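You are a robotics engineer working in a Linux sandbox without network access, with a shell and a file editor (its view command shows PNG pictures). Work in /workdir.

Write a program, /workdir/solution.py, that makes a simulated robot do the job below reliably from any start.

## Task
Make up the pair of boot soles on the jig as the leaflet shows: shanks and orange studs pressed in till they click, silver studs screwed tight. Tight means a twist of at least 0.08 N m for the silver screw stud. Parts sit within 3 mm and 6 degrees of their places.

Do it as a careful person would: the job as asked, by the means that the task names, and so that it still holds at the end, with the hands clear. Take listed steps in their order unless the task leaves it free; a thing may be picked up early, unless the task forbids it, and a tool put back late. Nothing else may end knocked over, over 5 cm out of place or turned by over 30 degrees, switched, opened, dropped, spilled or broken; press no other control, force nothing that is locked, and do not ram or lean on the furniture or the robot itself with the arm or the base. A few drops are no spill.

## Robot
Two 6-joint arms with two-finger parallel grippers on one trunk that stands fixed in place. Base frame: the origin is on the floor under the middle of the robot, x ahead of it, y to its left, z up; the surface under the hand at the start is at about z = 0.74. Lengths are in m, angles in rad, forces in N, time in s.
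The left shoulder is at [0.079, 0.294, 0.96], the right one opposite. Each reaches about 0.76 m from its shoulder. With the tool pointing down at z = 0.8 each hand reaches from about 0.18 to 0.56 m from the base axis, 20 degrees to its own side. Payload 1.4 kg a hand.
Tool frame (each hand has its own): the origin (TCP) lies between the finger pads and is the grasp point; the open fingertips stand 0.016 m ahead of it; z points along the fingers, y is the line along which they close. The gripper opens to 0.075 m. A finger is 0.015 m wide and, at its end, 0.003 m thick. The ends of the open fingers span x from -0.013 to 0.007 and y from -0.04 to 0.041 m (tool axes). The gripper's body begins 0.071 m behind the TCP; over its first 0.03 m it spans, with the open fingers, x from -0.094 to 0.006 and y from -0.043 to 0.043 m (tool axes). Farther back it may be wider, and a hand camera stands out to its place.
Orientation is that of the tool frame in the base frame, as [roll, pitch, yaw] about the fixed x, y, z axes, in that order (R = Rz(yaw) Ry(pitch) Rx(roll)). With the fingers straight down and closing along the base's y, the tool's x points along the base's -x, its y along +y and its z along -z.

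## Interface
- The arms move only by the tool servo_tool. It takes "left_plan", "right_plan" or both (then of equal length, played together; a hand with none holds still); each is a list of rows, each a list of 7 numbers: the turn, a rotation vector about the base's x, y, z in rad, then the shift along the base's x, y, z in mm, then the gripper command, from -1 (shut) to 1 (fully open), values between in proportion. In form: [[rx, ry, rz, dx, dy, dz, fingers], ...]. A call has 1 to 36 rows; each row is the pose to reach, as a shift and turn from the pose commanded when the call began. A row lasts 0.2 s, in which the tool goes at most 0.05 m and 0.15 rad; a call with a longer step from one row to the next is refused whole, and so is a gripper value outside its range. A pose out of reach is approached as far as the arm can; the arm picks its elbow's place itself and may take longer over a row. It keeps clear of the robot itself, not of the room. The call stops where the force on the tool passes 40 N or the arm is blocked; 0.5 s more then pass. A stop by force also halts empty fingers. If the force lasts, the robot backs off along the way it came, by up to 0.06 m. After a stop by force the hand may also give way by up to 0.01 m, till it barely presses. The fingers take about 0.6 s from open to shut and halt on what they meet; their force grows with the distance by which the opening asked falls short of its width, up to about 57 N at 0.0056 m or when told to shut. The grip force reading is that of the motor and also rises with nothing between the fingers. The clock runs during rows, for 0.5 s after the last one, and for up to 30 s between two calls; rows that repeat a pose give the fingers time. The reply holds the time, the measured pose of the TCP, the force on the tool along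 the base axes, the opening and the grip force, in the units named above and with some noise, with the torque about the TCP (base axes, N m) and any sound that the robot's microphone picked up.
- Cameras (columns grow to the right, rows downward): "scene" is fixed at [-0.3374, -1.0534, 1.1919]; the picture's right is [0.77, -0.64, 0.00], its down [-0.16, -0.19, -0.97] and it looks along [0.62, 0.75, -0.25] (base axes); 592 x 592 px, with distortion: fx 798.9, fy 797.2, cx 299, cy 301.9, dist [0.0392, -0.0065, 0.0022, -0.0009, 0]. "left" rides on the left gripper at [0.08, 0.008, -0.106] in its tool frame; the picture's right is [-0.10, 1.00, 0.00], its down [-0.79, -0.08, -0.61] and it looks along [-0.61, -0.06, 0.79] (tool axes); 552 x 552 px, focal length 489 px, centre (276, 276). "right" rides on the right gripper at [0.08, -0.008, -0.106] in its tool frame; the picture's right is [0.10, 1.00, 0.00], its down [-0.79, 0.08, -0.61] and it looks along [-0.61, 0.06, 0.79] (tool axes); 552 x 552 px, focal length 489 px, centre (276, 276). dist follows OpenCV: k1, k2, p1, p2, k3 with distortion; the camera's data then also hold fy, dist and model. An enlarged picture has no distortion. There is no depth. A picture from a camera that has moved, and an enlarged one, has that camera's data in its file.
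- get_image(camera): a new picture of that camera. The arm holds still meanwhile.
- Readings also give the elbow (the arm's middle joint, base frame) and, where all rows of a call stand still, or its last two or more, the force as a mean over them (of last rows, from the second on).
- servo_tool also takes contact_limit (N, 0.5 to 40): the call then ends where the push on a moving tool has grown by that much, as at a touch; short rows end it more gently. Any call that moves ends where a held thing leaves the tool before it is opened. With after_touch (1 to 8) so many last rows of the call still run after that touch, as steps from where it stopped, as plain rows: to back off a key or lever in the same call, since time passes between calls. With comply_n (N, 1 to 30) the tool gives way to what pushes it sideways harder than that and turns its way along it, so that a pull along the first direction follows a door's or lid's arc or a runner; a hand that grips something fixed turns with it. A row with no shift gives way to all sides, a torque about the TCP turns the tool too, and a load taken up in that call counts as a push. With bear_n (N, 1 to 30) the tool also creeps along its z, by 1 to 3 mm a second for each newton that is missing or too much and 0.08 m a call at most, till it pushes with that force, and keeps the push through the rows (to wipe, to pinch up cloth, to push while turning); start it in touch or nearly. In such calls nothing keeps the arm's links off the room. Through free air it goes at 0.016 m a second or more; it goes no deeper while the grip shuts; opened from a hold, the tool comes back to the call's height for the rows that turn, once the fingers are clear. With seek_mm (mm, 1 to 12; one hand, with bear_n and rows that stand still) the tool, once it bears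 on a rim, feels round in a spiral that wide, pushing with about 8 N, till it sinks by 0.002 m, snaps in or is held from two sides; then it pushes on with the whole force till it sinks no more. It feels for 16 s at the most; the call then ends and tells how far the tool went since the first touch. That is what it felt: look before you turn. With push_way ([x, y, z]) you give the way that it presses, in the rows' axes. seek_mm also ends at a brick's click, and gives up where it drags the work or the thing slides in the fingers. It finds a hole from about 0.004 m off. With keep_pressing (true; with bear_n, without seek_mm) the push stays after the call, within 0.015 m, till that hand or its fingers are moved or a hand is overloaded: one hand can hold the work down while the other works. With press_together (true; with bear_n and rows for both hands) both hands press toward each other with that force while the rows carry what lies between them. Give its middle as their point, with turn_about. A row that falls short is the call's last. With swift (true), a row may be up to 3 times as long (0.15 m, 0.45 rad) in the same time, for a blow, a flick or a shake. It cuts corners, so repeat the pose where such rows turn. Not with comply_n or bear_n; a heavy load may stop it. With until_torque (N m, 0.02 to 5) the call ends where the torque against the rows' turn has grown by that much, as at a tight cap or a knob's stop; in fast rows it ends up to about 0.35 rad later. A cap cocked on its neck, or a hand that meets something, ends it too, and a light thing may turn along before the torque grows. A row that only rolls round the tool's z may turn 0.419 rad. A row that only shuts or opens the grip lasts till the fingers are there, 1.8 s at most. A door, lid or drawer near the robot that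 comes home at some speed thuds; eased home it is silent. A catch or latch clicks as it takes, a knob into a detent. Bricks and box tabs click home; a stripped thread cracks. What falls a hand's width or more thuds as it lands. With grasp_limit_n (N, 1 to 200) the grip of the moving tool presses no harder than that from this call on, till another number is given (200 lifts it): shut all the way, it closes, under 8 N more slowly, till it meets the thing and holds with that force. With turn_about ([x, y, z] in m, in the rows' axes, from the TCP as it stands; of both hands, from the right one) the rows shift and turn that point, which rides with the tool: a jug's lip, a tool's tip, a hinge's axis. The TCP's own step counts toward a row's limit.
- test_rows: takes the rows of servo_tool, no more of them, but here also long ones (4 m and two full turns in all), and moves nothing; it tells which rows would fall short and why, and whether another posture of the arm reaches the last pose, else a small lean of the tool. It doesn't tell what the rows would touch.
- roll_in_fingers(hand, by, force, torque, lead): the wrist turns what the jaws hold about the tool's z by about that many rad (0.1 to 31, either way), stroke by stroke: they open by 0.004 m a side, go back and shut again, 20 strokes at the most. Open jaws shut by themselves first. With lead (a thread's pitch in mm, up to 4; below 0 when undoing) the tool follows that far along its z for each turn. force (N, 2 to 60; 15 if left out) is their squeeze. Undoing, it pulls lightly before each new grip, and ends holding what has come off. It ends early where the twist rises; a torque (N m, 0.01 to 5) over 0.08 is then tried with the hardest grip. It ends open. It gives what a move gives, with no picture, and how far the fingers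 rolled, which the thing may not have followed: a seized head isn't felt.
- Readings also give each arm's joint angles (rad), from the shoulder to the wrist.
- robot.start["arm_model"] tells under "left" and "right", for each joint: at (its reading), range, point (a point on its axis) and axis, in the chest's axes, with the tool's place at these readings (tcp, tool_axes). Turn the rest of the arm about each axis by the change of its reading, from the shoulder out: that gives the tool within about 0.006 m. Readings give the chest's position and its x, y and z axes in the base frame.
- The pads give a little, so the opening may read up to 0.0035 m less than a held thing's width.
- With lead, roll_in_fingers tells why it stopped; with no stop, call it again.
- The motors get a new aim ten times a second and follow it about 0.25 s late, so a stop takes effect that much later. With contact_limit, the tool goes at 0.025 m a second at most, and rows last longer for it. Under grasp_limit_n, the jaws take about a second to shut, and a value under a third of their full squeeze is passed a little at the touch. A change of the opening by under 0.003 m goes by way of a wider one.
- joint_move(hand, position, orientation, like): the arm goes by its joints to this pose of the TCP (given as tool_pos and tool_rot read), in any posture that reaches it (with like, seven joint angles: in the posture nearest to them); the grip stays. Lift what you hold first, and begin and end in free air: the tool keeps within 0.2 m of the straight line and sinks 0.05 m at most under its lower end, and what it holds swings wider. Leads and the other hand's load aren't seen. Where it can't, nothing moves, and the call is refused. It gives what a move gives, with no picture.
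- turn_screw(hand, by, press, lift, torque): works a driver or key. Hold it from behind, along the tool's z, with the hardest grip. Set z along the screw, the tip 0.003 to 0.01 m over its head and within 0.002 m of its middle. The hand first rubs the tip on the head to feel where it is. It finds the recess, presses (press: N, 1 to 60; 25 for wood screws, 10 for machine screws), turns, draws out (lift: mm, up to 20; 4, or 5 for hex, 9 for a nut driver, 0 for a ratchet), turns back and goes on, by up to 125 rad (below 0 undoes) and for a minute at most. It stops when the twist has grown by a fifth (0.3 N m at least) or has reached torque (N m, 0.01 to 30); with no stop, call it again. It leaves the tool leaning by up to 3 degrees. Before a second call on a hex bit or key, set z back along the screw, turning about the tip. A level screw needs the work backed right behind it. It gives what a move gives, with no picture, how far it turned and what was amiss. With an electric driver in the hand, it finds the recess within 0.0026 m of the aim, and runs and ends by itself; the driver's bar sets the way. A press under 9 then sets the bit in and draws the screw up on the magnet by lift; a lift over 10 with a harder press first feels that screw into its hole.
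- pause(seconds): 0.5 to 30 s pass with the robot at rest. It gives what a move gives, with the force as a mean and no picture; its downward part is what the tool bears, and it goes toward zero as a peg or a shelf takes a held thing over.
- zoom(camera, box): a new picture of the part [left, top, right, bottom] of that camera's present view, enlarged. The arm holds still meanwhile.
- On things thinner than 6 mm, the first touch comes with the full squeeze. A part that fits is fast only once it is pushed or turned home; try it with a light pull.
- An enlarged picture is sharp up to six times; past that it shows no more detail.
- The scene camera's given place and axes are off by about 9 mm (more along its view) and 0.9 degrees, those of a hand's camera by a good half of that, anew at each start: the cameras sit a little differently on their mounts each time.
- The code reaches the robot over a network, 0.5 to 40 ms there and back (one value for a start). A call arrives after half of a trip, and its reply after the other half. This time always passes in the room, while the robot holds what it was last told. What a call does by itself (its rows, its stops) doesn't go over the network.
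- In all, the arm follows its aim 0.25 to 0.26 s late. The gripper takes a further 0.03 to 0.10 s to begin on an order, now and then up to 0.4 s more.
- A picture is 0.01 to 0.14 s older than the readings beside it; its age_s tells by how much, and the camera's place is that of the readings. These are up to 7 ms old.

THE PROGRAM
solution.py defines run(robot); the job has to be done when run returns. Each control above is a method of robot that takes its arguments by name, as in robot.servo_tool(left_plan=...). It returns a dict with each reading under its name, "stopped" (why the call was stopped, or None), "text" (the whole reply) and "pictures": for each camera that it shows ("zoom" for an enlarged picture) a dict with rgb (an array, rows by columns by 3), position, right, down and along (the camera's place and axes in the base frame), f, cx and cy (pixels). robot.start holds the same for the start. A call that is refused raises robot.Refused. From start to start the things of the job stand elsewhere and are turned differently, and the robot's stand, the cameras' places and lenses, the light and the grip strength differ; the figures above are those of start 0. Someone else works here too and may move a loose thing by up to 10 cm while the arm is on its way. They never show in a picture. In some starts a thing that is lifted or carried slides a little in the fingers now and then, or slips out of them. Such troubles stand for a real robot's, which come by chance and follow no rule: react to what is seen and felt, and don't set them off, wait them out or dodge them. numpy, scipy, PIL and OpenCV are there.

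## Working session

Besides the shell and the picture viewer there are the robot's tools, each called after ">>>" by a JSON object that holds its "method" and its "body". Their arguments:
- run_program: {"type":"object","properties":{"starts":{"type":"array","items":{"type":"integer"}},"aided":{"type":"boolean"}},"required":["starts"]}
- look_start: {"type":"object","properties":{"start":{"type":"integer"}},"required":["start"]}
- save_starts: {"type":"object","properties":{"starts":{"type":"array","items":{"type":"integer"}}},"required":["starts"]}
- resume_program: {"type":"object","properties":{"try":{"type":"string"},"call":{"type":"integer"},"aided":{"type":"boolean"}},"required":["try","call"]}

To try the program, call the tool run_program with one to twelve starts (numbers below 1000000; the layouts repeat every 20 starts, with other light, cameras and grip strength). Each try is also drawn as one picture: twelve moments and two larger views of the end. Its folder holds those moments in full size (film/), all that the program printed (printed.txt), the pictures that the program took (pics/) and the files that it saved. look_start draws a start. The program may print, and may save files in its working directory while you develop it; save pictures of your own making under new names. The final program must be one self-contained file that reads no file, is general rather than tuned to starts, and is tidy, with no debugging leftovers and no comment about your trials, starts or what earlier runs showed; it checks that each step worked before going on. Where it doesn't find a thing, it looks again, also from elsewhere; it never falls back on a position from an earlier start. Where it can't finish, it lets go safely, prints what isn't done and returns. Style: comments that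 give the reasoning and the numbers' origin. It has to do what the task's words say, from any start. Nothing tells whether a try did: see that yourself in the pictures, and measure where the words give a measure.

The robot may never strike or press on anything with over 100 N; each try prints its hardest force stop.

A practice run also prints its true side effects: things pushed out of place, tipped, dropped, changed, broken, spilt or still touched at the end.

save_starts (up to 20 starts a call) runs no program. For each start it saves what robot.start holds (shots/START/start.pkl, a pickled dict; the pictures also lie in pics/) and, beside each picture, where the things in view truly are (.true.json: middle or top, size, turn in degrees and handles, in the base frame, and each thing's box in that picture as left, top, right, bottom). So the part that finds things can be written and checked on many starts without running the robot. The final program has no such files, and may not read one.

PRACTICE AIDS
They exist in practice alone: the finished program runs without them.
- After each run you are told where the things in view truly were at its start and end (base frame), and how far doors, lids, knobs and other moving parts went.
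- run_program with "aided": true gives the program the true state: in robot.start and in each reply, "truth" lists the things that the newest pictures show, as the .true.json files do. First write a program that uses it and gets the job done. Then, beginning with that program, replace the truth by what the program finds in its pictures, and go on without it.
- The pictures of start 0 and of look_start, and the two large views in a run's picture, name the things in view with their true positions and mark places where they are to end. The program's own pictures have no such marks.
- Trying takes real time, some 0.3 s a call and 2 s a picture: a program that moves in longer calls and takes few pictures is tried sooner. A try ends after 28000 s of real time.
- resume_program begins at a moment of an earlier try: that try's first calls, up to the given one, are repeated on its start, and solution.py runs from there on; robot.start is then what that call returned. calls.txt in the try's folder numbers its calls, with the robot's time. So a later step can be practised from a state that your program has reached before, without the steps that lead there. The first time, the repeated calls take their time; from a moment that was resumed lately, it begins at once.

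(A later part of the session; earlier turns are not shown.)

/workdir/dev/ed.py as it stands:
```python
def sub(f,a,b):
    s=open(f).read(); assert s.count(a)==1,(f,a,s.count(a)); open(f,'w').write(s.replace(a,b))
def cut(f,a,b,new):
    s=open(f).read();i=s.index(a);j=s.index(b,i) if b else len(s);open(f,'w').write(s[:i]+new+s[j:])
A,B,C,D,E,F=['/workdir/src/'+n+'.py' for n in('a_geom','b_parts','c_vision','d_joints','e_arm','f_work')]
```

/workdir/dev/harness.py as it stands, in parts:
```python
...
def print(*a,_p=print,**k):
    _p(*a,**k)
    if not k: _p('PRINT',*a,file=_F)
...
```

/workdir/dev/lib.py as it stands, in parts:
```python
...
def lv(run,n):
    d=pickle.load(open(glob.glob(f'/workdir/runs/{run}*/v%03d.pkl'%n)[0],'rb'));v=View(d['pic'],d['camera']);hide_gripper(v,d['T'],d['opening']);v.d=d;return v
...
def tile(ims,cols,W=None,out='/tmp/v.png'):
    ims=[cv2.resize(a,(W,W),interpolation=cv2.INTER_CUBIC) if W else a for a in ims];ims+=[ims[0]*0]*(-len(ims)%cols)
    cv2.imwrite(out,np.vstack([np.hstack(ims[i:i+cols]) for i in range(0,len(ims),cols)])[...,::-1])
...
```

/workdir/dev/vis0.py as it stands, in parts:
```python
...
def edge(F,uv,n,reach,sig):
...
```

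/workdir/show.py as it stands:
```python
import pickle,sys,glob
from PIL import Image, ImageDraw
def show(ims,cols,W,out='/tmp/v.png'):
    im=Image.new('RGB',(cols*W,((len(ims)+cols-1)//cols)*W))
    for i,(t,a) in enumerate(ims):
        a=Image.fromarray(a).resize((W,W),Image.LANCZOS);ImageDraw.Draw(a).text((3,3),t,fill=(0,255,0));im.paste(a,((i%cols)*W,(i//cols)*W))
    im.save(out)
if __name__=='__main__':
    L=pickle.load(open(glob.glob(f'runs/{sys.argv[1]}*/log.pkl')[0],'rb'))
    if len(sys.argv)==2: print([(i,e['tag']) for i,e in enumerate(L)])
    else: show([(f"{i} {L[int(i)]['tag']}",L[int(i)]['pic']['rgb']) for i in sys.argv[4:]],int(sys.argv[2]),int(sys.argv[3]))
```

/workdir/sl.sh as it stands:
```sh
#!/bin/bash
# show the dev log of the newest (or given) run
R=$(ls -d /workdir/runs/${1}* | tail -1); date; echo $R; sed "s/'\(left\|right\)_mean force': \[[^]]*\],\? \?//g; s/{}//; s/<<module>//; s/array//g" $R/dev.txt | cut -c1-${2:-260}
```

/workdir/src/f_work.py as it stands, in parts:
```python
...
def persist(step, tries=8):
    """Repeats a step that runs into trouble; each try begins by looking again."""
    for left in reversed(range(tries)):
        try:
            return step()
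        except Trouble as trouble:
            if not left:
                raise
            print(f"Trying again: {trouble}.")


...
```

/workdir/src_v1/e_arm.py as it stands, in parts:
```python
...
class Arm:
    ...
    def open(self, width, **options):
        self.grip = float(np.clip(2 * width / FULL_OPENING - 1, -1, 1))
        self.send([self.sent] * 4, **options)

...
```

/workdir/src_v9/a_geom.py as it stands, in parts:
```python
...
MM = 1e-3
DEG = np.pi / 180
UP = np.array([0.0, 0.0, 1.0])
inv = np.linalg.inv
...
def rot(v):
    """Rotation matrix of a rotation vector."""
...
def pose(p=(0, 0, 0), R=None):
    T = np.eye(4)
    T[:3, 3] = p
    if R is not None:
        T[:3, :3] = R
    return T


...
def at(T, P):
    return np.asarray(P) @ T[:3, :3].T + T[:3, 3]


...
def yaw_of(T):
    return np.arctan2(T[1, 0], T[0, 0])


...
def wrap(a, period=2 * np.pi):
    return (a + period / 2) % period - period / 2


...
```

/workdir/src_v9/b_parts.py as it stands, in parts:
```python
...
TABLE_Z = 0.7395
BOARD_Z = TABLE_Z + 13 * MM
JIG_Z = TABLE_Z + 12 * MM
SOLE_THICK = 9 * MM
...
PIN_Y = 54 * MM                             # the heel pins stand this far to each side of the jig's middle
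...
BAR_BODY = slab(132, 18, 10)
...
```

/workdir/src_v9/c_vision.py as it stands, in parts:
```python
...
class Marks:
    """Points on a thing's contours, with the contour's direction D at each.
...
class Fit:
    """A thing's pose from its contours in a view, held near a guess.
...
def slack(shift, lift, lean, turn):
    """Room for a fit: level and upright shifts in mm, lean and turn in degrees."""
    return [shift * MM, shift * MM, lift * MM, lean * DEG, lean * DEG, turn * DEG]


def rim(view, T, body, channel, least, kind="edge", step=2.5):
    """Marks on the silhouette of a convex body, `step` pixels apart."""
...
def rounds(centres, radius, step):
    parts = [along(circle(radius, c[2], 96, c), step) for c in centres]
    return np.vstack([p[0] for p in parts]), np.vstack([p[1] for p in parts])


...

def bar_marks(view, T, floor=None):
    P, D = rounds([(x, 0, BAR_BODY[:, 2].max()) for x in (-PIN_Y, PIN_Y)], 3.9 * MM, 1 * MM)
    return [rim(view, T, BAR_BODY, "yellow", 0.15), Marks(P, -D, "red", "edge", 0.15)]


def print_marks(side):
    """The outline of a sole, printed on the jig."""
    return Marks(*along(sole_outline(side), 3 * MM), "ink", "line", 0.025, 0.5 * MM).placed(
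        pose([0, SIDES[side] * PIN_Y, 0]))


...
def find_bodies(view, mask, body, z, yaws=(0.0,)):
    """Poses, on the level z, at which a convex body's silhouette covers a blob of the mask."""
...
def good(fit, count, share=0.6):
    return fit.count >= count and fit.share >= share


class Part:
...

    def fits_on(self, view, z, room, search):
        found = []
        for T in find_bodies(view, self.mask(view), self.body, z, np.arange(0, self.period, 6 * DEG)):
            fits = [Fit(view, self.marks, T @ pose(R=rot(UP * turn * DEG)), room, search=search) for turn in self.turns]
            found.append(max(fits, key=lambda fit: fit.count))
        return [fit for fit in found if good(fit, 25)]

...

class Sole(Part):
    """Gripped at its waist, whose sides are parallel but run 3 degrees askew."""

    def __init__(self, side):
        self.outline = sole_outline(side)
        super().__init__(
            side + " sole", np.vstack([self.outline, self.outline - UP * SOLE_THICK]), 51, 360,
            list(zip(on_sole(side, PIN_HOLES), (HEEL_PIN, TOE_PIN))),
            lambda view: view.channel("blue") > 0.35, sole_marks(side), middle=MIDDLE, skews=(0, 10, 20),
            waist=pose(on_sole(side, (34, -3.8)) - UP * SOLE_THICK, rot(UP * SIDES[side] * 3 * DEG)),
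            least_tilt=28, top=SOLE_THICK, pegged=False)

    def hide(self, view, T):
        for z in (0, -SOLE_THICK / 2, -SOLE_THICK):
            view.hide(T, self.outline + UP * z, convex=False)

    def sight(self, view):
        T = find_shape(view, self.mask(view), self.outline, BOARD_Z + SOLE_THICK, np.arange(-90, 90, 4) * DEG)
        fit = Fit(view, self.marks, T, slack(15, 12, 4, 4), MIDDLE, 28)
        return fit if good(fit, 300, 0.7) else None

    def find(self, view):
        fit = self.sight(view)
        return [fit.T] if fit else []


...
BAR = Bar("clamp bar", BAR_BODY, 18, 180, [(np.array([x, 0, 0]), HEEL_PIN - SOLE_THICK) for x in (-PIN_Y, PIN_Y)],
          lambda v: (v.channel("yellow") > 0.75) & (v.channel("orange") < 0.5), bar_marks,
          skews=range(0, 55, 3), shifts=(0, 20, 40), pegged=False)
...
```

```bash
cd /workdir && for d in runs/03[0245]_*; do echo "${d##*/} $(grep -h 'PLAN clamp\|PRINT' $d/dev.txt | sed 's/PLAN clamp bar//; s/PRINT//; s/Trying again://' | cut -c1-70 | tr -s ' ' | tr '\n' '|' | cut -c1-330)"; done; cat dev/drop.py
```

```text
030_start49  the clamp bar lay askew.| Both soles are made up.|
030_start50  Both soles are made up.|
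030_start51  the clamp bar lay askew.| the silver stud did not find its place.| the silver stud did not find its place.| Both soles are made up.|
030_start52  the clamp bar lay askew.| the orange stud is no longer where it was seen.| the orange stud is no longer where it was seen.| the left hand does not see where the orange stud goes.| the left hand does not see where the orange stud goes.| the left hand does not see where the orange stud goes.| Stopped, because the left hand does n
030_start53  the clamp bar lay askew.| Both soles are made up.|
030_start55  the clamp bar lay askew.| Both soles are made up.|
030_start56  Both soles are made up.|
030_start57  the clamp bar lay askew.| Both soles are made up.|
030_start58  the clamp bar lay askew.| Both soles are made up.|
030_start59  the clamp bar lay askew.| the silver stud did not find its place.| Both soles are made up.|
030_start61  the clamp bar lay askew.| Both soles are made up.|
030_start68  the clamp bar lay askew.| the clamp bar lay askew.| the silver stud is no longer where it was seen.| the silver stud is no longer where it was seen.| Both soles are made up.|
032_start60  Both soles are made up.|
032_start62  the clamp bar lay askew.| Both soles are made up.|
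032_start63  the clamp bar lay askew.| Both soles are made up.|
032_start64  the clamp bar lay askew.| Both soles are made up.|
032_start65  Both soles are made up.|
032_start66  the clamp bar lay askew.| the silver stud is no longer between the fingers.| the silver stud is no longer between the fingers.| Stopped, because the silver stud is no longer between the fingers. No|
032_start67  Both soles are made up.|
032_start69  the clamp bar lay askew.| Both soles are made up.|
032_start70  Both soles are made up.|
032_start71  the clamp bar lay askew.| the clamp bar lay askew.| Both soles are made up.|
032_start72  the clamp bar lay askew.| the clamp bar is no longer where it was seen.| the clamp bar is no longer where it was seen.| the clamp bar is no longer where it was seen.| the clamp bar is no longer where it was seen.| the clamp bar is no longer where it was seen.| the clamp bar is no longer where it was seen.| Stopped, because the 
032_start73  the clamp bar lay askew.| Both soles are made up.|
034_start74  turn 180 shift 0 [35.0 36.0 0.0]| the clamp bar lay askew.| turn 180 shift 0 [39.0 18.0 0.0]| the silver stud did not find its place.| the thread of the silver stud did not take.| Both soles are made up.|
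034_start75  the left camera did not make out its fingers.| the left camera did not make out its fingers.| the left camera did not make out its fingers.| the left camera did not make out its fingers.| the left camera did not make out its fingers.| the left camera did not make out its fingers.| the left camera did not make out its fingers.| 
034_start76  turn 180 shift 0 [39.0 30.0 0.0]| Both soles are made up.|
034_start77  turn 180 shift 0 [43.0 33.0 0.0]| the clamp bar lay askew.| turn 180 shift 0 [43.0 27.0 0.0]| Both soles are made up.|
034_start78  turn 180 shift 0 [39.0 36.0 0.0]| the clamp bar lay askew.| turn 180 shift 0 [41.0 27.0 0.0]| the right arm was stopped: stopped in row 9 (right hand): the held t| turn 180 shift 0 [41.0 0.0 0.0]| Both soles are made up.|
034_start79  turn 180 shift 0 [43.0 42.0 0.0]| the clamp bar lay askew.| turn 180 shift 0 [43.0 30.0 0.0]| the orange stud did not click.| the orange stud did not click.| Stopped, because the orange stud did not click. Not done or not finis|
034_start80  turn 180 shift 0 [39.0 27.0 0.0]| Both soles are made up.|
034_start81  turn 180 shift 0 [37.0 36.0 0.0]| the clamp bar is no longer where it was seen.| turn 0 shift 0 [33.0 -36.0 -0.0]| the clamp bar lay askew.| turn 0 shift 0 [29.0 -27.0 -0.0]| the right arm refused a move: row 36 steps farther than a row can; n| Both soles are made up.|
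034_start82  turn 180 shift 0 [39.0 36.0 0.0]| the clamp bar lay askew.| turn 180 shift 0 [39.0 21.0 0.0]| Both soles are made up.|
034_start83  turn 180 shift 0 [43.0 42.0 0.0]| the clamp bar lay askew.| turn 180 shift 0 [43.0 30.0 0.0]| Both soles are made up.|
034_start84  turn 180 shift 0 [37.0 36.0 0.0]| the clamp bar lay askew.| turn 180 shift 0 [37.0 27.0 0.0]| Both soles are made up.|
034_start85  turn 180 shift 0 [35.0 30.0 0.0]| Both soles are made up.|
035_start86  turn 180 shift 0 [41.0 36.0 0.0]| the clamp bar lay askew.| turn 180 shift 0 [43.0 3.0 0.0]| Both soles are made up.|
035_start87  turn 180 shift 0 [39.0 30.0 0.0]| Both soles are made up.|
035_start88  turn 180 shift 0 [43.0 42.0 0.0]| the clamp bar lay askew.| turn 180 shift 0 [43.0 30.0 0.0]| the orange stud did not find its place.| the orange stud did not find its place.| Both soles are made up.|
035_start89  turn 180 shift 0 [43.0 42.0 0.0]| the clamp bar lay askew.| turn 180 shift 0 [43.0 24.0 0.0]| Both soles are made up.|
035_start90  turn 180 shift 0 [37.0 30.0 0.0]| the right arm was stopped: stopped in row 18 (right hand): the held | turn 180 shift 0 [25.0 0.0 0.0]| Both soles are made up.|
035_start91  turn 180 shift 0 [43.0 45.0 0.0]| the clamp bar lay askew.| turn 180 shift 0 [43.0 18.0 0.0]| Both soles are made up.|
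035_start92  turn 0 shift 0 [43.0 -39.0 -0.0]| the clamp bar lay askew.| turn 0 shift 0 [41.0 -30.0 -0.0]| the right arm was stopped: stopped in row 14 (right hand): the held | turn 0 shift 0 [39.0 -0.0 -0.0]| the clamp bar is no longer where it was seen.| turn 0 shift 0 [37.0 -0.0 -0.0]| the clamp bar is no longer where it was seen.| turn 
035_start93  turn 0 shift 0 [43.0 -33.0 -0.0]| the clamp bar lay askew.| turn 0 shift 0 [41.0 -24.0 -0.0]| Both soles are made up.|
035_start94  turn 180 shift 0 [39.0 33.0 0.0]| the clamp bar lay askew.| turn 180 shift 0 [37.0 18.0 0.0]| Both soles are made up.|
035_start95  turn 0 shift 0 [43.0 -33.0 -0.0]| the clamp bar lay askew.| turn 0 shift 0 [43.0 -21.0 -0.0]| Both soles are made up.|
035_start96  turn 180 shift 0 [39.0 30.0 0.0]| Both soles are made up.|
035_start97  turn 180 shift 0 [43.0 33.0 0.0]| the clamp bar lay askew.| turn 180 shift 0 [43.0 3.0 0.0]| Both soles are made up.|
# lets go of one part in mid-carry, to exercise the recovery
_enter0=Worker.enter;_drop={}
def _enter(self,seat):
    if not _drop:
        rng=np.random.default_rng(int(abs(ROB.start['left_tool_pos'][0]*1e4+ROB.start['right_tool_pos'][1]*1e5))+SALT)
        _drop.update(step=int(rng.choice(DROPS)),f=rng.uniform(0.25,0.9));LOG('DROPPLAN',_drop)
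    if len(self.fitted)+1==_drop['step'] and 'done' not in _drop:
        _drop['done']=1;arm=self.arm
        def send(poses,**k):
            del arm.send
            n=int(len(poses)*_drop['f'])
            arm.send(poses[:n]);g=arm.grip;arm.set_jaws(self.part.width+8*MM);arm.send([poses[n-1]]*3);arm.grip=g;arm.send([poses[n-1]]*3)
            print('TEST: let go at',arm.T[:3,3]*1e3)
            return 'the held thing left the tool'
        arm.send=send
    return _enter0(self,seat)
Worker.enter=_enter
```

```bash
cd /workdir && ls runs | grep '^03[13]' | tr '\n' ' '; for d in runs/03[13]_*; do echo "${d##*/} $(grep -h 'DROPPLAN\|PRINT' $d/dev.txt | sed 's/PLAN clamp bar//; s/PRINT//; s/Trying again://; s/DROPPLAN//' | cut -c1-48 | tr -s ' ' | uniq -c | tr -s ' '| tr '\n' '|' | cut -c1-300)"; done; ./sl.sh 035_start92 230 | grep -n -A12 'PLAN clamp bar turn 0 shift 0 \[41' | cut -c1-230 | head -5;  ./sl.sh 035_start92 250 | grep -B5 -A3 'PRINT.*held t' | cut -c1-250
```

```text
031_start40 031_start41 031_start42 031_start43 031_start44 031_start45 031_start46 031_start47 031_start48 031_start49 031_start50 031_start52 033_start60 033_start62 033_start63 033_start65 033_start66 033_start71 033_start72 033_start73 031_start40  1 {'step': 2, 'f': 0.2649841851761137}| 1 TEST: let go at [544.2 378.1 803.9]| 1 the left arm was stopped: the held thing left | 1 the clamp bar lay askew.|
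031_start41  1 {'step': 3, 'f': 0.8403518955586716}| 1 the clamp bar lay askew.| 1 the clamp bar is no longer where it was seen.| 1 TEST: let go at [510.6 -8.7 825.6]| 1 the right arm was stopped: the held thing left| 4 the clamp bar is no longer where it was seen.| 1 Stopped, because the clamp bar is no longer
031_start42  1 {'step': 3, 'f': 0.5133735114541955}| 1 the clamp bar is no longer where it was seen.| 1 TEST: let go at [575.6 -173.3 818.2]| 1 the right arm was stopped: the held thing left| 1 the clamp bar is no longer where it was seen.| 1 the fingers closed to 0 mm on the clamp bar.| 1 the right arm was sto
031_start43  1 {'step': 1, 'f': 0.5264185102072665}| 1 TEST: let go at [568.3 -217.0 820.9]| 1 the right arm was stopped: the held thing left| 1 the fingers closed to 23 mm on the right sole.| 1 the clamp bar lay askew.|
031_start44  1 {'step': 3, 'f': 0.6347352138803463}| 1 the clamp bar lay askew.| 1 TEST: let go at [549.0 -86.9 820.0]| 1 the right arm was stopped: the held thing left|
031_start45  1 {'step': 1, 'f': 0.27933124692167666}| 1 TEST: let go at [513.5 -439.5 819.9]| 1 the right arm was stopped: the held thing left|
031_start46  1 {'step': 3, 'f': 0.8761096397466225}| 1 the clamp bar lay askew.| 1 TEST: let go at [512.0 -6.0 824.8]| 1 the right arm was stopped: the held thing left| 5 the clamp bar is no longer where it was seen.| 1 Stopped, because the clamp bar is no longer whe|
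031_start47  1 {'step': 3, 'f': 0.6412827266595093}| 1 the left arm was stopped: stopped in row 15 (l| 1 TEST: let go at [552.3 -78.9 829.8]| 1 the right arm was stopped: the held thing left|
031_start48  1 {'step': 3, 'f': 0.25437840297555897}| 1 the clamp bar lay askew.| 1 TEST: let go at [656.2 -255.5 820.9]| 1 the right arm was stopped: the held thing left|
031_start49  1 {'step': 1, 'f': 0.477882158661943}| 1 TEST: let go at [588.7 -272.1 825.1]| 1 the right arm was stopped: the held thing left| 2 the fingers closed to 0 mm on the right sole.| 1 the clamp bar lay askew.|
031_start50  1 {'step': 2, 'f': 0.6266521716607055}| 1 TEST: let go at [527.1 126.6 827.6]| 1 the left arm was stopped: the held thing left |
031_start52  1 {'step': 2, 'f': 0.4701663009626027}| 1 TEST: let go at [532.5 223.4 823.6]| 1 the left arm was stopped: the held thing left | 1 the clamp bar lay askew.|
033_start60  1 the clamp bar lay askew.|
033_start62  1 the clamp bar lay askew.| 1 the right arm was stopped: stopped in row 30 (| 5 the clamp bar is no longer where it was seen.| 1 Stopped, because the clamp bar is no longer whe|
033_start63  1 the clamp bar lay askew.| 1 the right arm was stopped: stopped in row 18 (| 5 the clamp bar is no longer where it was seen.| 1 Stopped, because the clamp bar is no longer whe|
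033_start65 
033_start66  1 the right arm was stopped: stopped in row 16 (| 1 the clamp bar lay askew.| 1 the right arm was stopped: stopped in row 30 (| 1 the right arm was stopped: stopped in row 11 (| 2 the clamp bar sticks on its pins.|
033_start71  1 the clamp bar lay askew.| 1 the right arm was stopped: stopped in row 26 (| 1 the clamp bar is no longer where it was seen.| 1 the fingers closed to 9 mm on the clamp bar.| 3 the clamp bar is no longer where it was seen.| 1 Stopped, because the clamp bar is no longer whe|
033_start72  1 the clamp bar lay askew.| 1 the clamp bar is no longer where it was seen.|
033_start73  1 the clamp bar lay askew.|
204:   PLAN clamp bar turn 0 shift 0 [41.0 -30.0 -0.0]
205-#83 t=164.7  right go<take<once  (17, ([208.6, -33.9, -109.3])) -> [649.9 -336.9 792.3] F [-3.2, 0.7, 1.0] M [-0.01, 0.01, 0.01] w 0.053 0.1   5.5s
206-#84 pic 32 right ['see_loose', 'take'] 1.5s
207-   fit see_loose share 0.93 n 280 x [3.0 -2.4 0.1 -0.0 -0.3 0.2 -0.4 0.1] doubt [0.4 0.3 0.3 0.3 0.1 0.1] T [671.5 -324.5 752.6] [0.2 -0.3 74.6]
208-#85 t=167.2  right land<take<once  (9, ([12.1, 9.2, -22.3])) -> [663.8 -328.1 771.3] F [-2.0, 0.1, 1.3] M [-0.03, -0.03, 0.03] w 0.053 0.0   2.1s
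#91 t=176.1  right land<settle<take  (10, ([-0.3, 0.1, 0.8])) -> [663.1 -328.4 769.0] F [-2.0, 0.2, 0.7] M [0.04, -0.01, 0.0] w 0.053 0.1   3.0s
   LAND lead [-0.3 1.1 -2.7] [0.0 0.1 -0.2] off [0.8 0.1 0.3] [0.3 0.2 0.0]
#92 t=177.6  right jaws<take<once  (3, ([0.0, 0.0, 0.0])) -> [665.2 -329.1 768.1] F [-9.4, 1.5, 0.9] M [0.08, -0.13, 0.01] w 0.0172 55.7   2.5s
#93 t=180.8  right go<enter<once  (22, ([-149.5, 328.1, 38.7])) -> [576.5 -87.7 826.2] F [0.8, -0.7, -1.2] M [0.12, -0.03, -0.01] w 0.0001 40.7 stopped in row 14 (right hand): the held thing left the tool; the commanded pose is now the measured one  
   TEXT ['stopped in row 14 (right hand): the held thing left the tool; the commanded pose is now the measured one']
PRINT Trying again: the right arm was stopped: stopped in row 14 (right hand): the held thing left the tool; the commanded pose is now the measured one.
#94 t=186.1  right go<search<locate  (21, ([-133.0, -214.5, 73.5])) -> [443.7 -303.5 902.3] F [-0.3, 0.6, -0.3] M [0.03, 0.05, 0.02] w 0.0751 0.0   3.9s
#95 pic 35 right ['search', 'locate'] 1.5s
   fit fits_on share 0.52 n 99 x [-11.7 0.0 -0.0 0.0 -0.0 1.6 -0.3 0.2] doubt [0.7 0.4 0.5 0.1 0.1 0.2] T [645.5 -254.5 752.5] [0.0 -0.0 49.6]
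```

```bash
cd /workdir && cat > /tmp/a.py <<'E'
exec(open('/workdir/dev/lib.py').read())
ims=[]
for n in (33,34,35,36,37,38):
    ims.append(lv('035_start92',n).rgb)
tile(ims,3,460)
E
python3 /tmp/a.py
```

```text
(no output)
```

View /tmp/v.png

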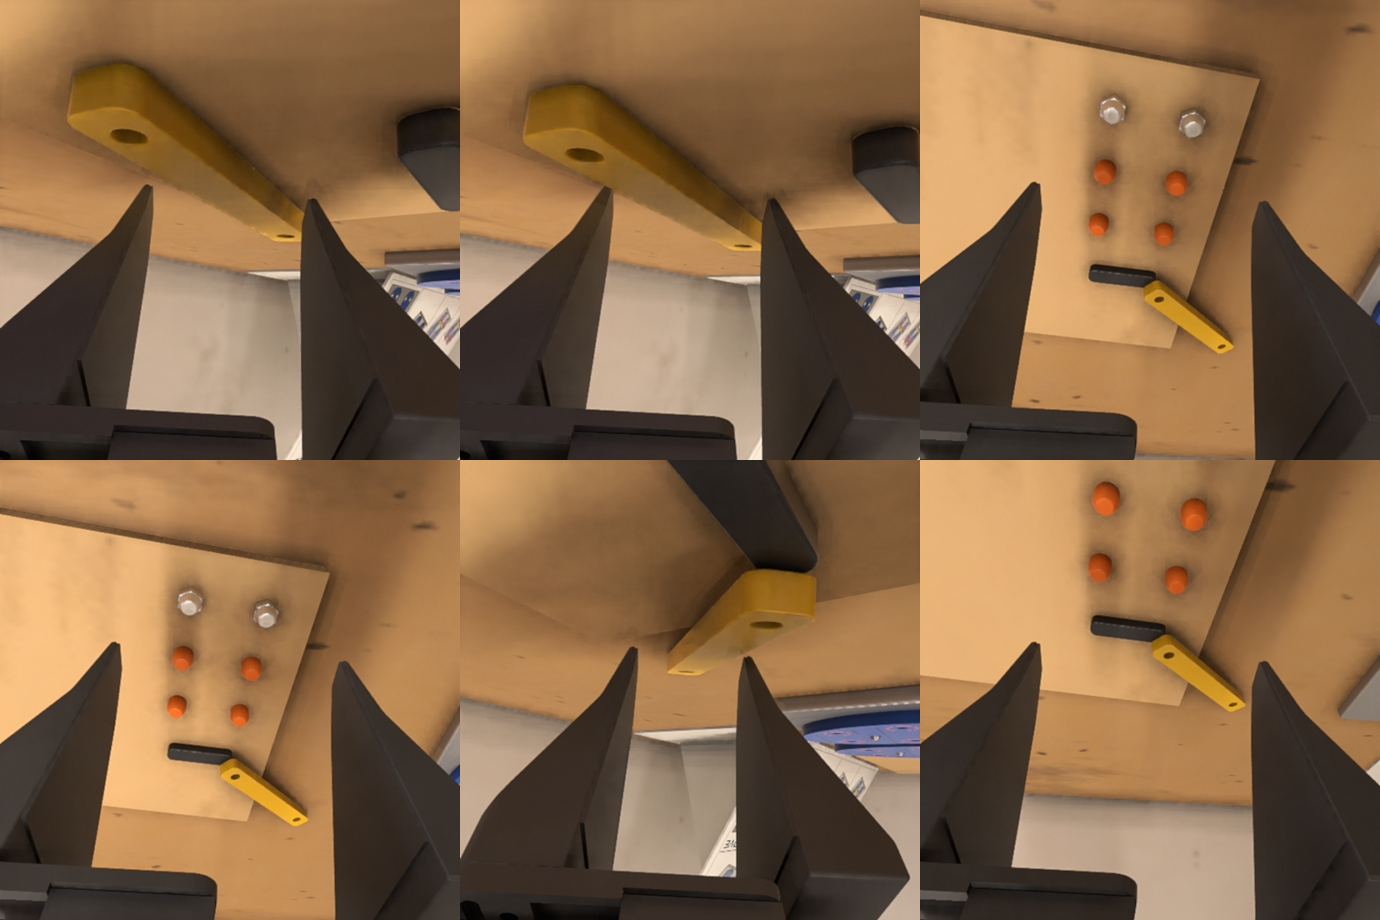

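```bash
cd /workdir && cat > /tmp/a.py <<'E'
exec(open('/workdir/dev/lib.py').read())
import re
ims=[]
for run in ('033_start62','033_start63','033_start71','031_start41','031_start42','031_start46'):
    txt=open(f'/workdir/runs/{run}/dev.txt').read()
    i=txt.index('left the tool')
    pics=re.findall(r"pic (\d+) (\w+) \['(\w+)'",txt[i:])
    print(run,[(p[0],p[2][:5]) for p in pics])
    a=[int(p[0]) for p in pics if p[2]=='search'][0];b=[int(p[0]) for p in pics if p[2]=='see_loose'][0]
    ims+=[lv(run,b-1).rgb,lv(run,b).rgb]
tile(ims,4,370)
E
python3 /tmp/a.py; ls runs/033_start62 | grep -v '^[vo][0-9]' | tr '\n' ' '
```

```text
033_start62 [('38', 'searc'), ('39', 'searc'), ('40', 'searc'), ('41', 'searc'), ('42', 'searc'), ('43', 'searc'), ('44', 'searc'), ('45', 'searc'), ('46', 'searc'), ('47', 'searc'), ('48', 'searc'), ('49', 'see_l'), ('50', 'see_l'), ('51', 'searc'), ('52', 'searc'), ('53', 'searc'), ('54', 'searc'), ('55', 'searc'), ('56', 'searc'), ('57', 'searc'), ('58', 'searc'), ('59', 'searc'), ('60', 'searc'), ('61', 'searc'), ('62', 'see_l'), ('63', 'searc'), ('64', 'searc'), ('65', 'searc'), ('66', 'searc'), ('67', 'searc'), ('68', 'searc'), ('69', 'searc'), ('70', 'searc'), ('71', 'searc'), ('72', 'searc'), ('73', 'searc'), ('74', 'see_l'), ('75', 'see_l'), ('76', 'searc'), ('77', 'searc'), ('78', 'searc'), ('79', 'searc'), ('80', 'searc'), ('81', 'searc'), ('82', 'searc'), ('83', 'searc'), ('84', 'searc'), ('85', 'searc'), ('86', 'searc'), ('87', 'searc'), ('88', 'see_l'), ('89', 'see_l'), ('90', 'see_l'), ('91', 'searc'), ('92', 'searc'), ('93', 'searc'), ('94', 'searc'), ('95', 'searc'), ('96', 'searc'), ('97', 'searc'), ('98', 'searc'), ('99', 'searc'), ('100', 'searc'), ('101', 'searc'), ('102', 'see_l'), ('103', 'see_l'), ('104', 'searc'),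 ('105', 'searc'), ('106', 'searc'), ('107', 'searc'), ('108', 'searc'), ('109', 'searc'), ('110', 'searc'), ('111', 'searc'), ('112', 'searc'), ('113', 'searc'), ('114', 'searc'), ('115', 'see_l'), ('116', 'see_l'), ('117', 'see_l')]
033_start63 [('36', 'searc'), ('37', 'see_l'), ('38', 'see_l'), ('39', 'see_l'), ('40', 'see_l'), ('41', 'see_l'), ('42', 'see_l'), ('43', 'see_l'), ('44', 'see_l'), ('45', 'see_l'), ('46', 'see_l'), ('47', 'see_l'), ('48', 'see_l'), ('49', 'see_l'), ('50', 'see_l'), ('51', 'see_l'), ('52', 'see_l'), ('53', 'see_l'), ('54', 'see_l')]
033_start71 [('35', 'searc'), ('36', 'searc'), ('37', 'searc'), ('38', 'searc'), ('39', 'searc'), ('40', 'searc'), ('41', 'searc'), ('42', 'searc'), ('43', 'searc'), ('44', 'searc'), ('45', 'see_l'), ('46', 'searc'), ('47', 'see_l'), ('48', 'see_l'), ('49', 'see_l'), ('50', 'searc'), ('51', 'see_l'), ('52', 'searc'), ('53', 'searc'), ('54', 'searc'), ('55', 'searc'), ('56', 'searc'), ('57', 'searc'), ('58', 'searc'), ('59', 'see_l'), ('60', 'searc'), ('61', 'searc'), ('62', 'searc'), ('63', 'searc'), ('64', 'searc'), ('65', 'searc'), ('66', 'searc'), ('67', 'searc'), ('68', 'searc'), ('69', 'searc'), ('70', 'see_l'), ('71', 'searc'), ('72', 'searc'), ('73', 'searc'), ('74', 'searc'), ('75', 'searc'), ('76', 'searc'), ('77', 'searc'), ('78', 'searc'), ('79', 'searc'), ('80', 'searc'), ('81', 'see_l')]
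031_start41 [('38', 'searc'), ('39', 'searc'), ('40', 'searc'), ('41', 'searc'), ('42', 'searc'), ('43', 'searc'), ('44', 'searc'), ('45', 'searc'), ('46', 'searc'), ('47', 'searc'), ('48', 'searc'), ('49', 'take'), ('50', 'searc'), ('51', 'searc'), ('52', 'searc'), ('53', 'searc'), ('54', 'searc'), ('55', 'searc'), ('56', 'searc'), ('57', 'searc'), ('58', 'searc'), ('59', 'searc'), ('60', 'searc'), ('61', 'take'), ('62', 'searc'), ('63', 'searc'), ('64', 'searc'), ('65', 'searc'), ('66', 'searc'), ('67', 'searc'), ('68', 'searc'), ('69', 'searc'), ('70', 'searc'), ('71', 'searc'), ('72', 'searc'), ('73', 'take'), ('74', 'searc'), ('75', 'searc'), ('76', 'searc'), ('77', 'searc'), ('78', 'searc'), ('79', 'searc'), ('80', 'searc'), ('81', 'searc'), ('82', 'searc'), ('83', 'searc'), ('84', 'searc'), ('85', 'take'), ('86', 'searc'), ('87', 'searc'), ('88', 'searc'), ('89', 'searc'), ('90', 'searc'), ('91', 'searc'), ('92', 'searc'), ('93', 'searc'), ('94', 'searc'), ('95', 'searc'), ('96', 'searc'), ('97', 'take')]
calls.txt ck_28.pkl ck_53.pkl ck_76.pkl dev.txt film film.png moves.pkl pics printed.txt solution.py Traceback (most recent call last):
  File "/tmp/a.py", line 9, in <module>
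    a=[int(p[0]) for p in pics if p[2]=='search'][0];b=[int(p[0]) for p in pics if p[2]=='see_loose'][0]
                                                       ~~~~~~~~~~~~~~~~~~~~~~~~~~~~~~~~~~~~~~~~~~~~~~^^^
IndexError: list index out of range
```

View /tmp/v.png

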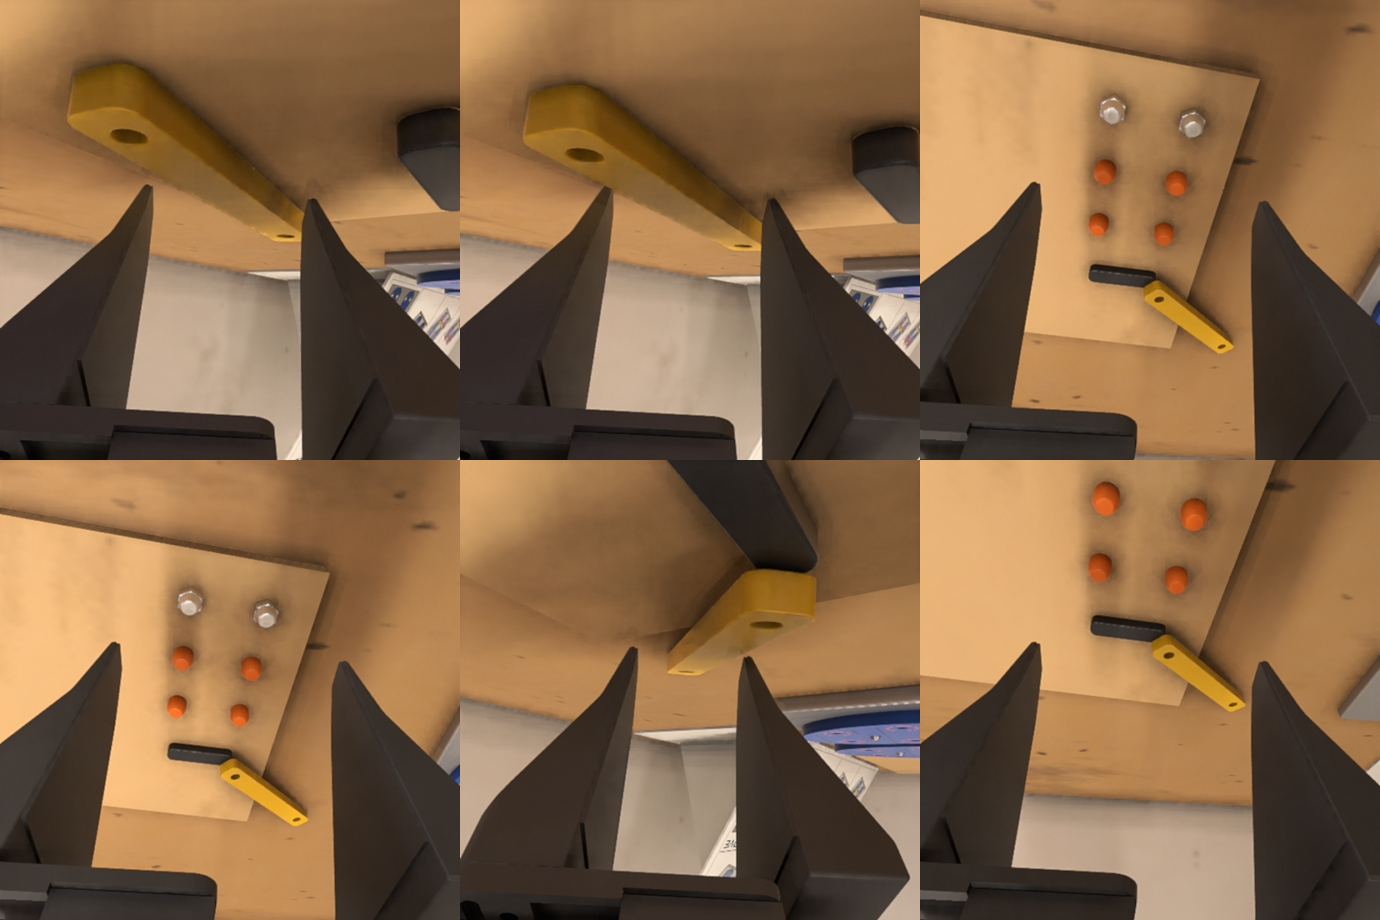

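```bash
cd /workdir && cat > /tmp/a.py <<'E'
exec(open('/workdir/dev/lib.py').read())
ims=[lv(r,n).rgb for r,n in [('033_start62',48),('033_start62',49),('033_start63',36),('033_start63',37),('033_start71',44),('033_start71',45),('033_start71',47),('033_start71',51),('031_start41',48),('031_start41',49)]]
tile(ims,5,330)
E
python3 /tmp/a.py
```

```text
(no output)
```

View /tmp/v.png

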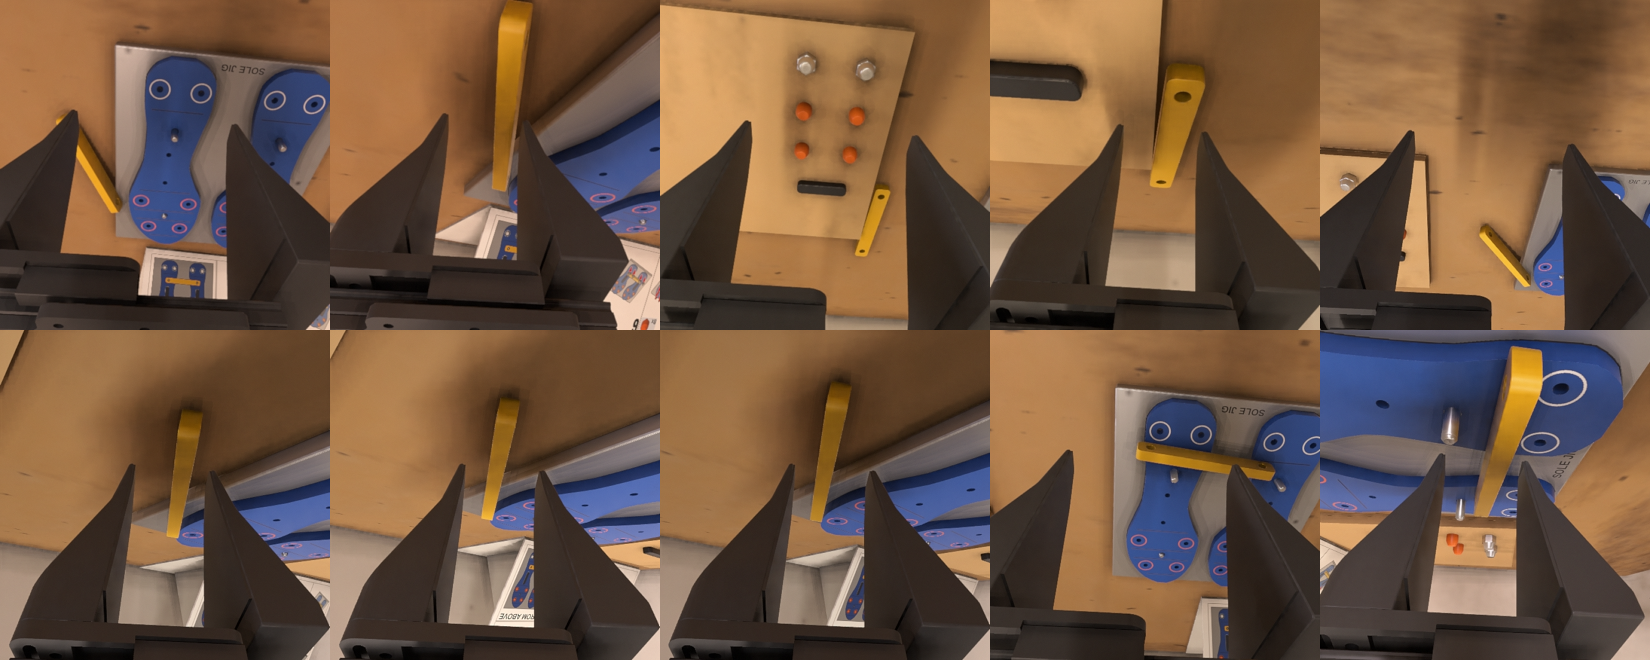

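```bash
cd /workdir && cat > /tmp/a.py <<'E'
exec(open('/workdir/dev/lib.py').read())
def crop(r,n,x,y,h=70): 
    a=lv(r,n).rgb;y=max(y,h);return cv2.resize(a[y-h:y+h,x-h:x+h],(560,560),interpolation=cv2.INTER_CUBIC)
tile([crop('033_start62',49,305,60),crop('031_start41',49,340,80),crop('033_start63',37,320,150)],3)
E
python3 /tmp/a.py; grep -h -i "bar" runs/033_start63/printed.txt | tail -3
```

```text
Trying again: the clamp bar is no longer where it was seen.
Trying again: the clamp bar is no longer where it was seen.
Stopped, because the clamp bar is no longer where it was seen. Not done or not finished: the clamp bar, right shank, left shank, left orange studs, right orange studs, right silver studs, left silver studs
```

View /tmp/v.png

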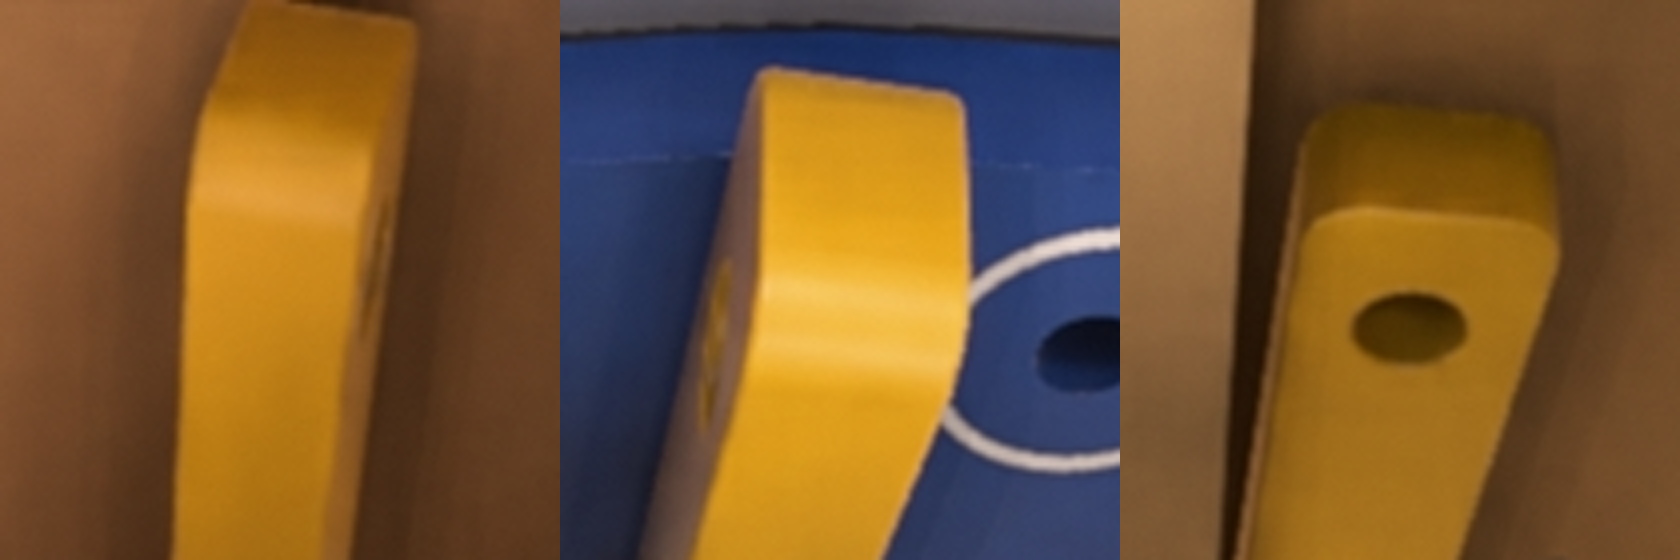

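```bash
cd /workdir && cp -r src src_v10 && cat > /tmp/e.py <<'E'
exec(open('/workdir/dev/ed.py').read())
cut(C,'def bar_marks','def print_marks','''def bar_marks(view, T, floor=None):
    """Its outline, and the holes in the face that shows. Both faces are alike."""
    face = BAR_BODY[:, 2].max() * (at(inv(T), view.camera[:3, 3])[2] > 0)
    P, D = rounds([(x, 0, face) for x in (-PIN_Y, PIN_Y)], 3.9 * MM, 1 * MM)
    return [rim(view, T, BAR_BODY, "yellow", 0.15), Marks(P, -D if face else D, "red", "edge", 0.15)]


''')
cut(C,'    def fits_on(self','class Sole(Part)','''    def fits_on(self, view, z, room, search, lie=np.eye(4)):
        """Fits for all parts of this kind that lie on the level z, in the pose `lie` give or take a turn."""
        found = []
        for T in find_bodies(view, self.mask(view), at(lie, self.body), z, np.arange(0, self.period, 6 * DEG)):
            fits = [Fit(view, self.marks, T @ pose(R=rot(UP * turn * DEG)) @ lie, room, search=search)
                    for turn in self.turns]
            found.append(max(fits, key=lambda fit: fit.count))
        return found

    def find(self, view):
        """The poses of all parts of this kind that stand in the board's holes."""
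        return [fit.T for fit in self.fits_on(view, BOARD_Z, slack(4, 0.5, 0.1, 5), 8) if good(fit, 25)]


class Bar(Part):
    """Shifted or fallen, it may also lie on the table or the soles, slope down from their edges,
    or stand on its own edge."""

    LEVELS = (BOARD_Z, TABLE_Z, JIG_Z + SOLE_THICK)
    ON_EDGE = pose([0, 5 * MM, 9 * MM], rot([np.pi / 2, 0, 0]))

    def find(self, view):
        fits = [fit for z in self.LEVELS for fit in self.fits_on(view, z, slack(8, 0.5, 0.1, 5), 24)]
        if fits and not good(fits[0], 25, 0.85):
            for z, slope, lie in product((BOARD_Z - 6 * MM, BOARD_Z + 8 * MM), (0, -9, 9), (np.eye(4), self.ON_EDGE)):
                fits += self.fits_on(view, z, slack(8, 8, 5, 5), 24, pose(R=rot([0, slope * DEG, 0])) @ lie)
        # One picture tells height poorly, so a less likely lie must fit clearly better.
        best = None
        for fit in fits:
            best = fit if good(fit, 1.1 * best.count if best else 25) else best
        return [best.T] if best else []


''')
E
python3 /tmp/e.py; cat > /tmp/b.py <<'E'
exec(open('/workdir/dev/lib.py').read())
import time
F=[];f0=Fit.__init__
def f(s,*a,**k): f0(s,*a,**k);F.append(s)
Fit.__init__=f
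def desc(T):
    c=at(T,UP*5*MM)*1e3;return '%s yaw %4.0f slope %5.1f roll %5.1f'%(c.round(0),wrap(yaw_of(T),np.pi)/DEG,np.arcsin(T[2,0])/DEG*np.sign(np.cos(yaw_of(T))),np.arcsin(abs(T[2,1]))/DEG)
cases=[('035_start92',[35,36,37,38,39,40]),('033_start62',[47,48,49,50]),('033_start63',[36,37,38]),('033_start71',[35,44,45,46,47,49]),('031_start41',[38,48,49]),('031_start46',[36,37,38,46,47])]
for run,ns in cases:
    for n in ns:
        F.clear();v=lv(run,n);t=time.time();out=BAR.find(v)
        b=[x for x in F if out and x.T is out[0]]
        print(run,n,'%.1fs'%(time.time()-t),len(F),desc(out[0])+' share %.2f n %d #%d'%(b[0].share,b[0].count,F.index(b[0])) if out else None,'| best',max([(x.count,round(x.share,2)) for x in F],default=0))
E
python3 /tmp/b.py
```

```text
035_start92 35 0.7s 15 [ 661. -243.  751.] yaw   43 slope  -9.4 roll   2.9 share 0.85 n 140 #7 | best (140, 0.85)
035_start92 36 0.6s 15 [ 664. -243.  749.] yaw   43 slope  -9.1 roll   4.3 share 0.93 n 148 #7 | best (148, 0.93)
035_start92 37 0.0s 0 None | best 0
035_start92 38 0.6s 15 [ 664. -243.  749.] yaw   43 slope  -9.0 roll   3.4 share 0.87 n 148 #7 | best (148, 0.87)
035_start92 39 0.7s 15 None | best (102, 0.44)
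035_start92 40 0.6s 15 [ 664. -244.  749.] yaw   43 slope  -8.7 roll   4.3 share 0.99 n 173 #7 | best (173, 0.99)
033_start62 47 0.5s 15 [ 564. -128.  755.] yaw   26 slope   0.8 roll  84.4 share 0.78 n 72 #4 | best (72, 0.78)
033_start62 48 0.6s 15 [ 567. -127.  756.] yaw   25 slope   3.7 roll  84.4 share 0.84 n 121 #4 | best (121, 0.84)
033_start62 49 0.6s 14 [ 540. -144.  752.] yaw   26 slope   4.6 roll  85.3 share 0.64 n 127 #6 | best (178, 0.59)
033_start62 50 0.5s 11 [ 537. -146.  752.] yaw   26 slope  -0.3 roll  85.7 share 0.72 n 133 #3 | best (133, 0.72)
033_start63 36 0.6s 15 [ 678. -226.  744.] yaw   -2 slope  -0.0 roll   0.0 share 0.81 n 135 #1 | best (139, 0.84)
033_start63 37 0.7s 15 [ 682. -225.  742.] yaw   -2 slope   1.0 roll   1.6 share 0.98 n 248 #3 | best (248, 0.98)
033_start63 38 0.7s 15 [ 679. -225.  744.] yaw   -2 slope   0.1 roll   0.0 share 0.77 n 205 #1 | best (224, 0.85)
033_start71 35 0.7s 14 [ 612. -123.  751.] yaw   38 slope   1.8 roll  87.2 share 0.81 n 75 #4 | best (75, 0.81)
033_start71 44 0.6s 15 [ 605. -124.  756.] yaw   36 slope   1.6 roll  86.3 share 0.89 n 89 #4 | best (95, 0.95)
033_start71 45 0.4s 6 [ 615. -117.  751.] yaw   38 slope   7.3 roll  79.4 share 0.82 n 195 #1 | best (196, 0.75)
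033_start71 46 0.7s 14 [ 616. -119.  749.] yaw   39 slope -10.2 roll  79.1 share 0.75 n 93 #8 | best (93, 0.75)
033_start71 47 0.4s 6 [ 615. -117.  751.] yaw   38 slope   7.2 roll  79.6 share 0.84 n 194 #1 | best (199, 0.84)
033_start71 49 0.4s 3 None | best (73, 0.53)
031_start41 38 0.0s 0 None | best 0
031_start41 48 0.8s 15 [494.  -5. 767.] yaw   86 slope   1.5 roll  88.5 share 0.94 n 219 #4 | best (235, 0.99)
031_start41 49 0.4s 7 [489.  16. 743.] yaw   85 slope   1.1 roll   5.7 share 0.64 n 184 #3 | best (184, 0.64)
031_start46 36 0.1s 3 [ 670. -314.  757.] yaw  -70 slope   0.2 roll   0.0 share 0.90 n 238 #0 | best (238, 0.9)
031_start46 37 0.1s 0 None | best 0
031_start46 38 0.1s 0 None | best 0
031_start46 46 0.0s 0 None | best 0
031_start46 47 0.0s 0 None | best 0
```

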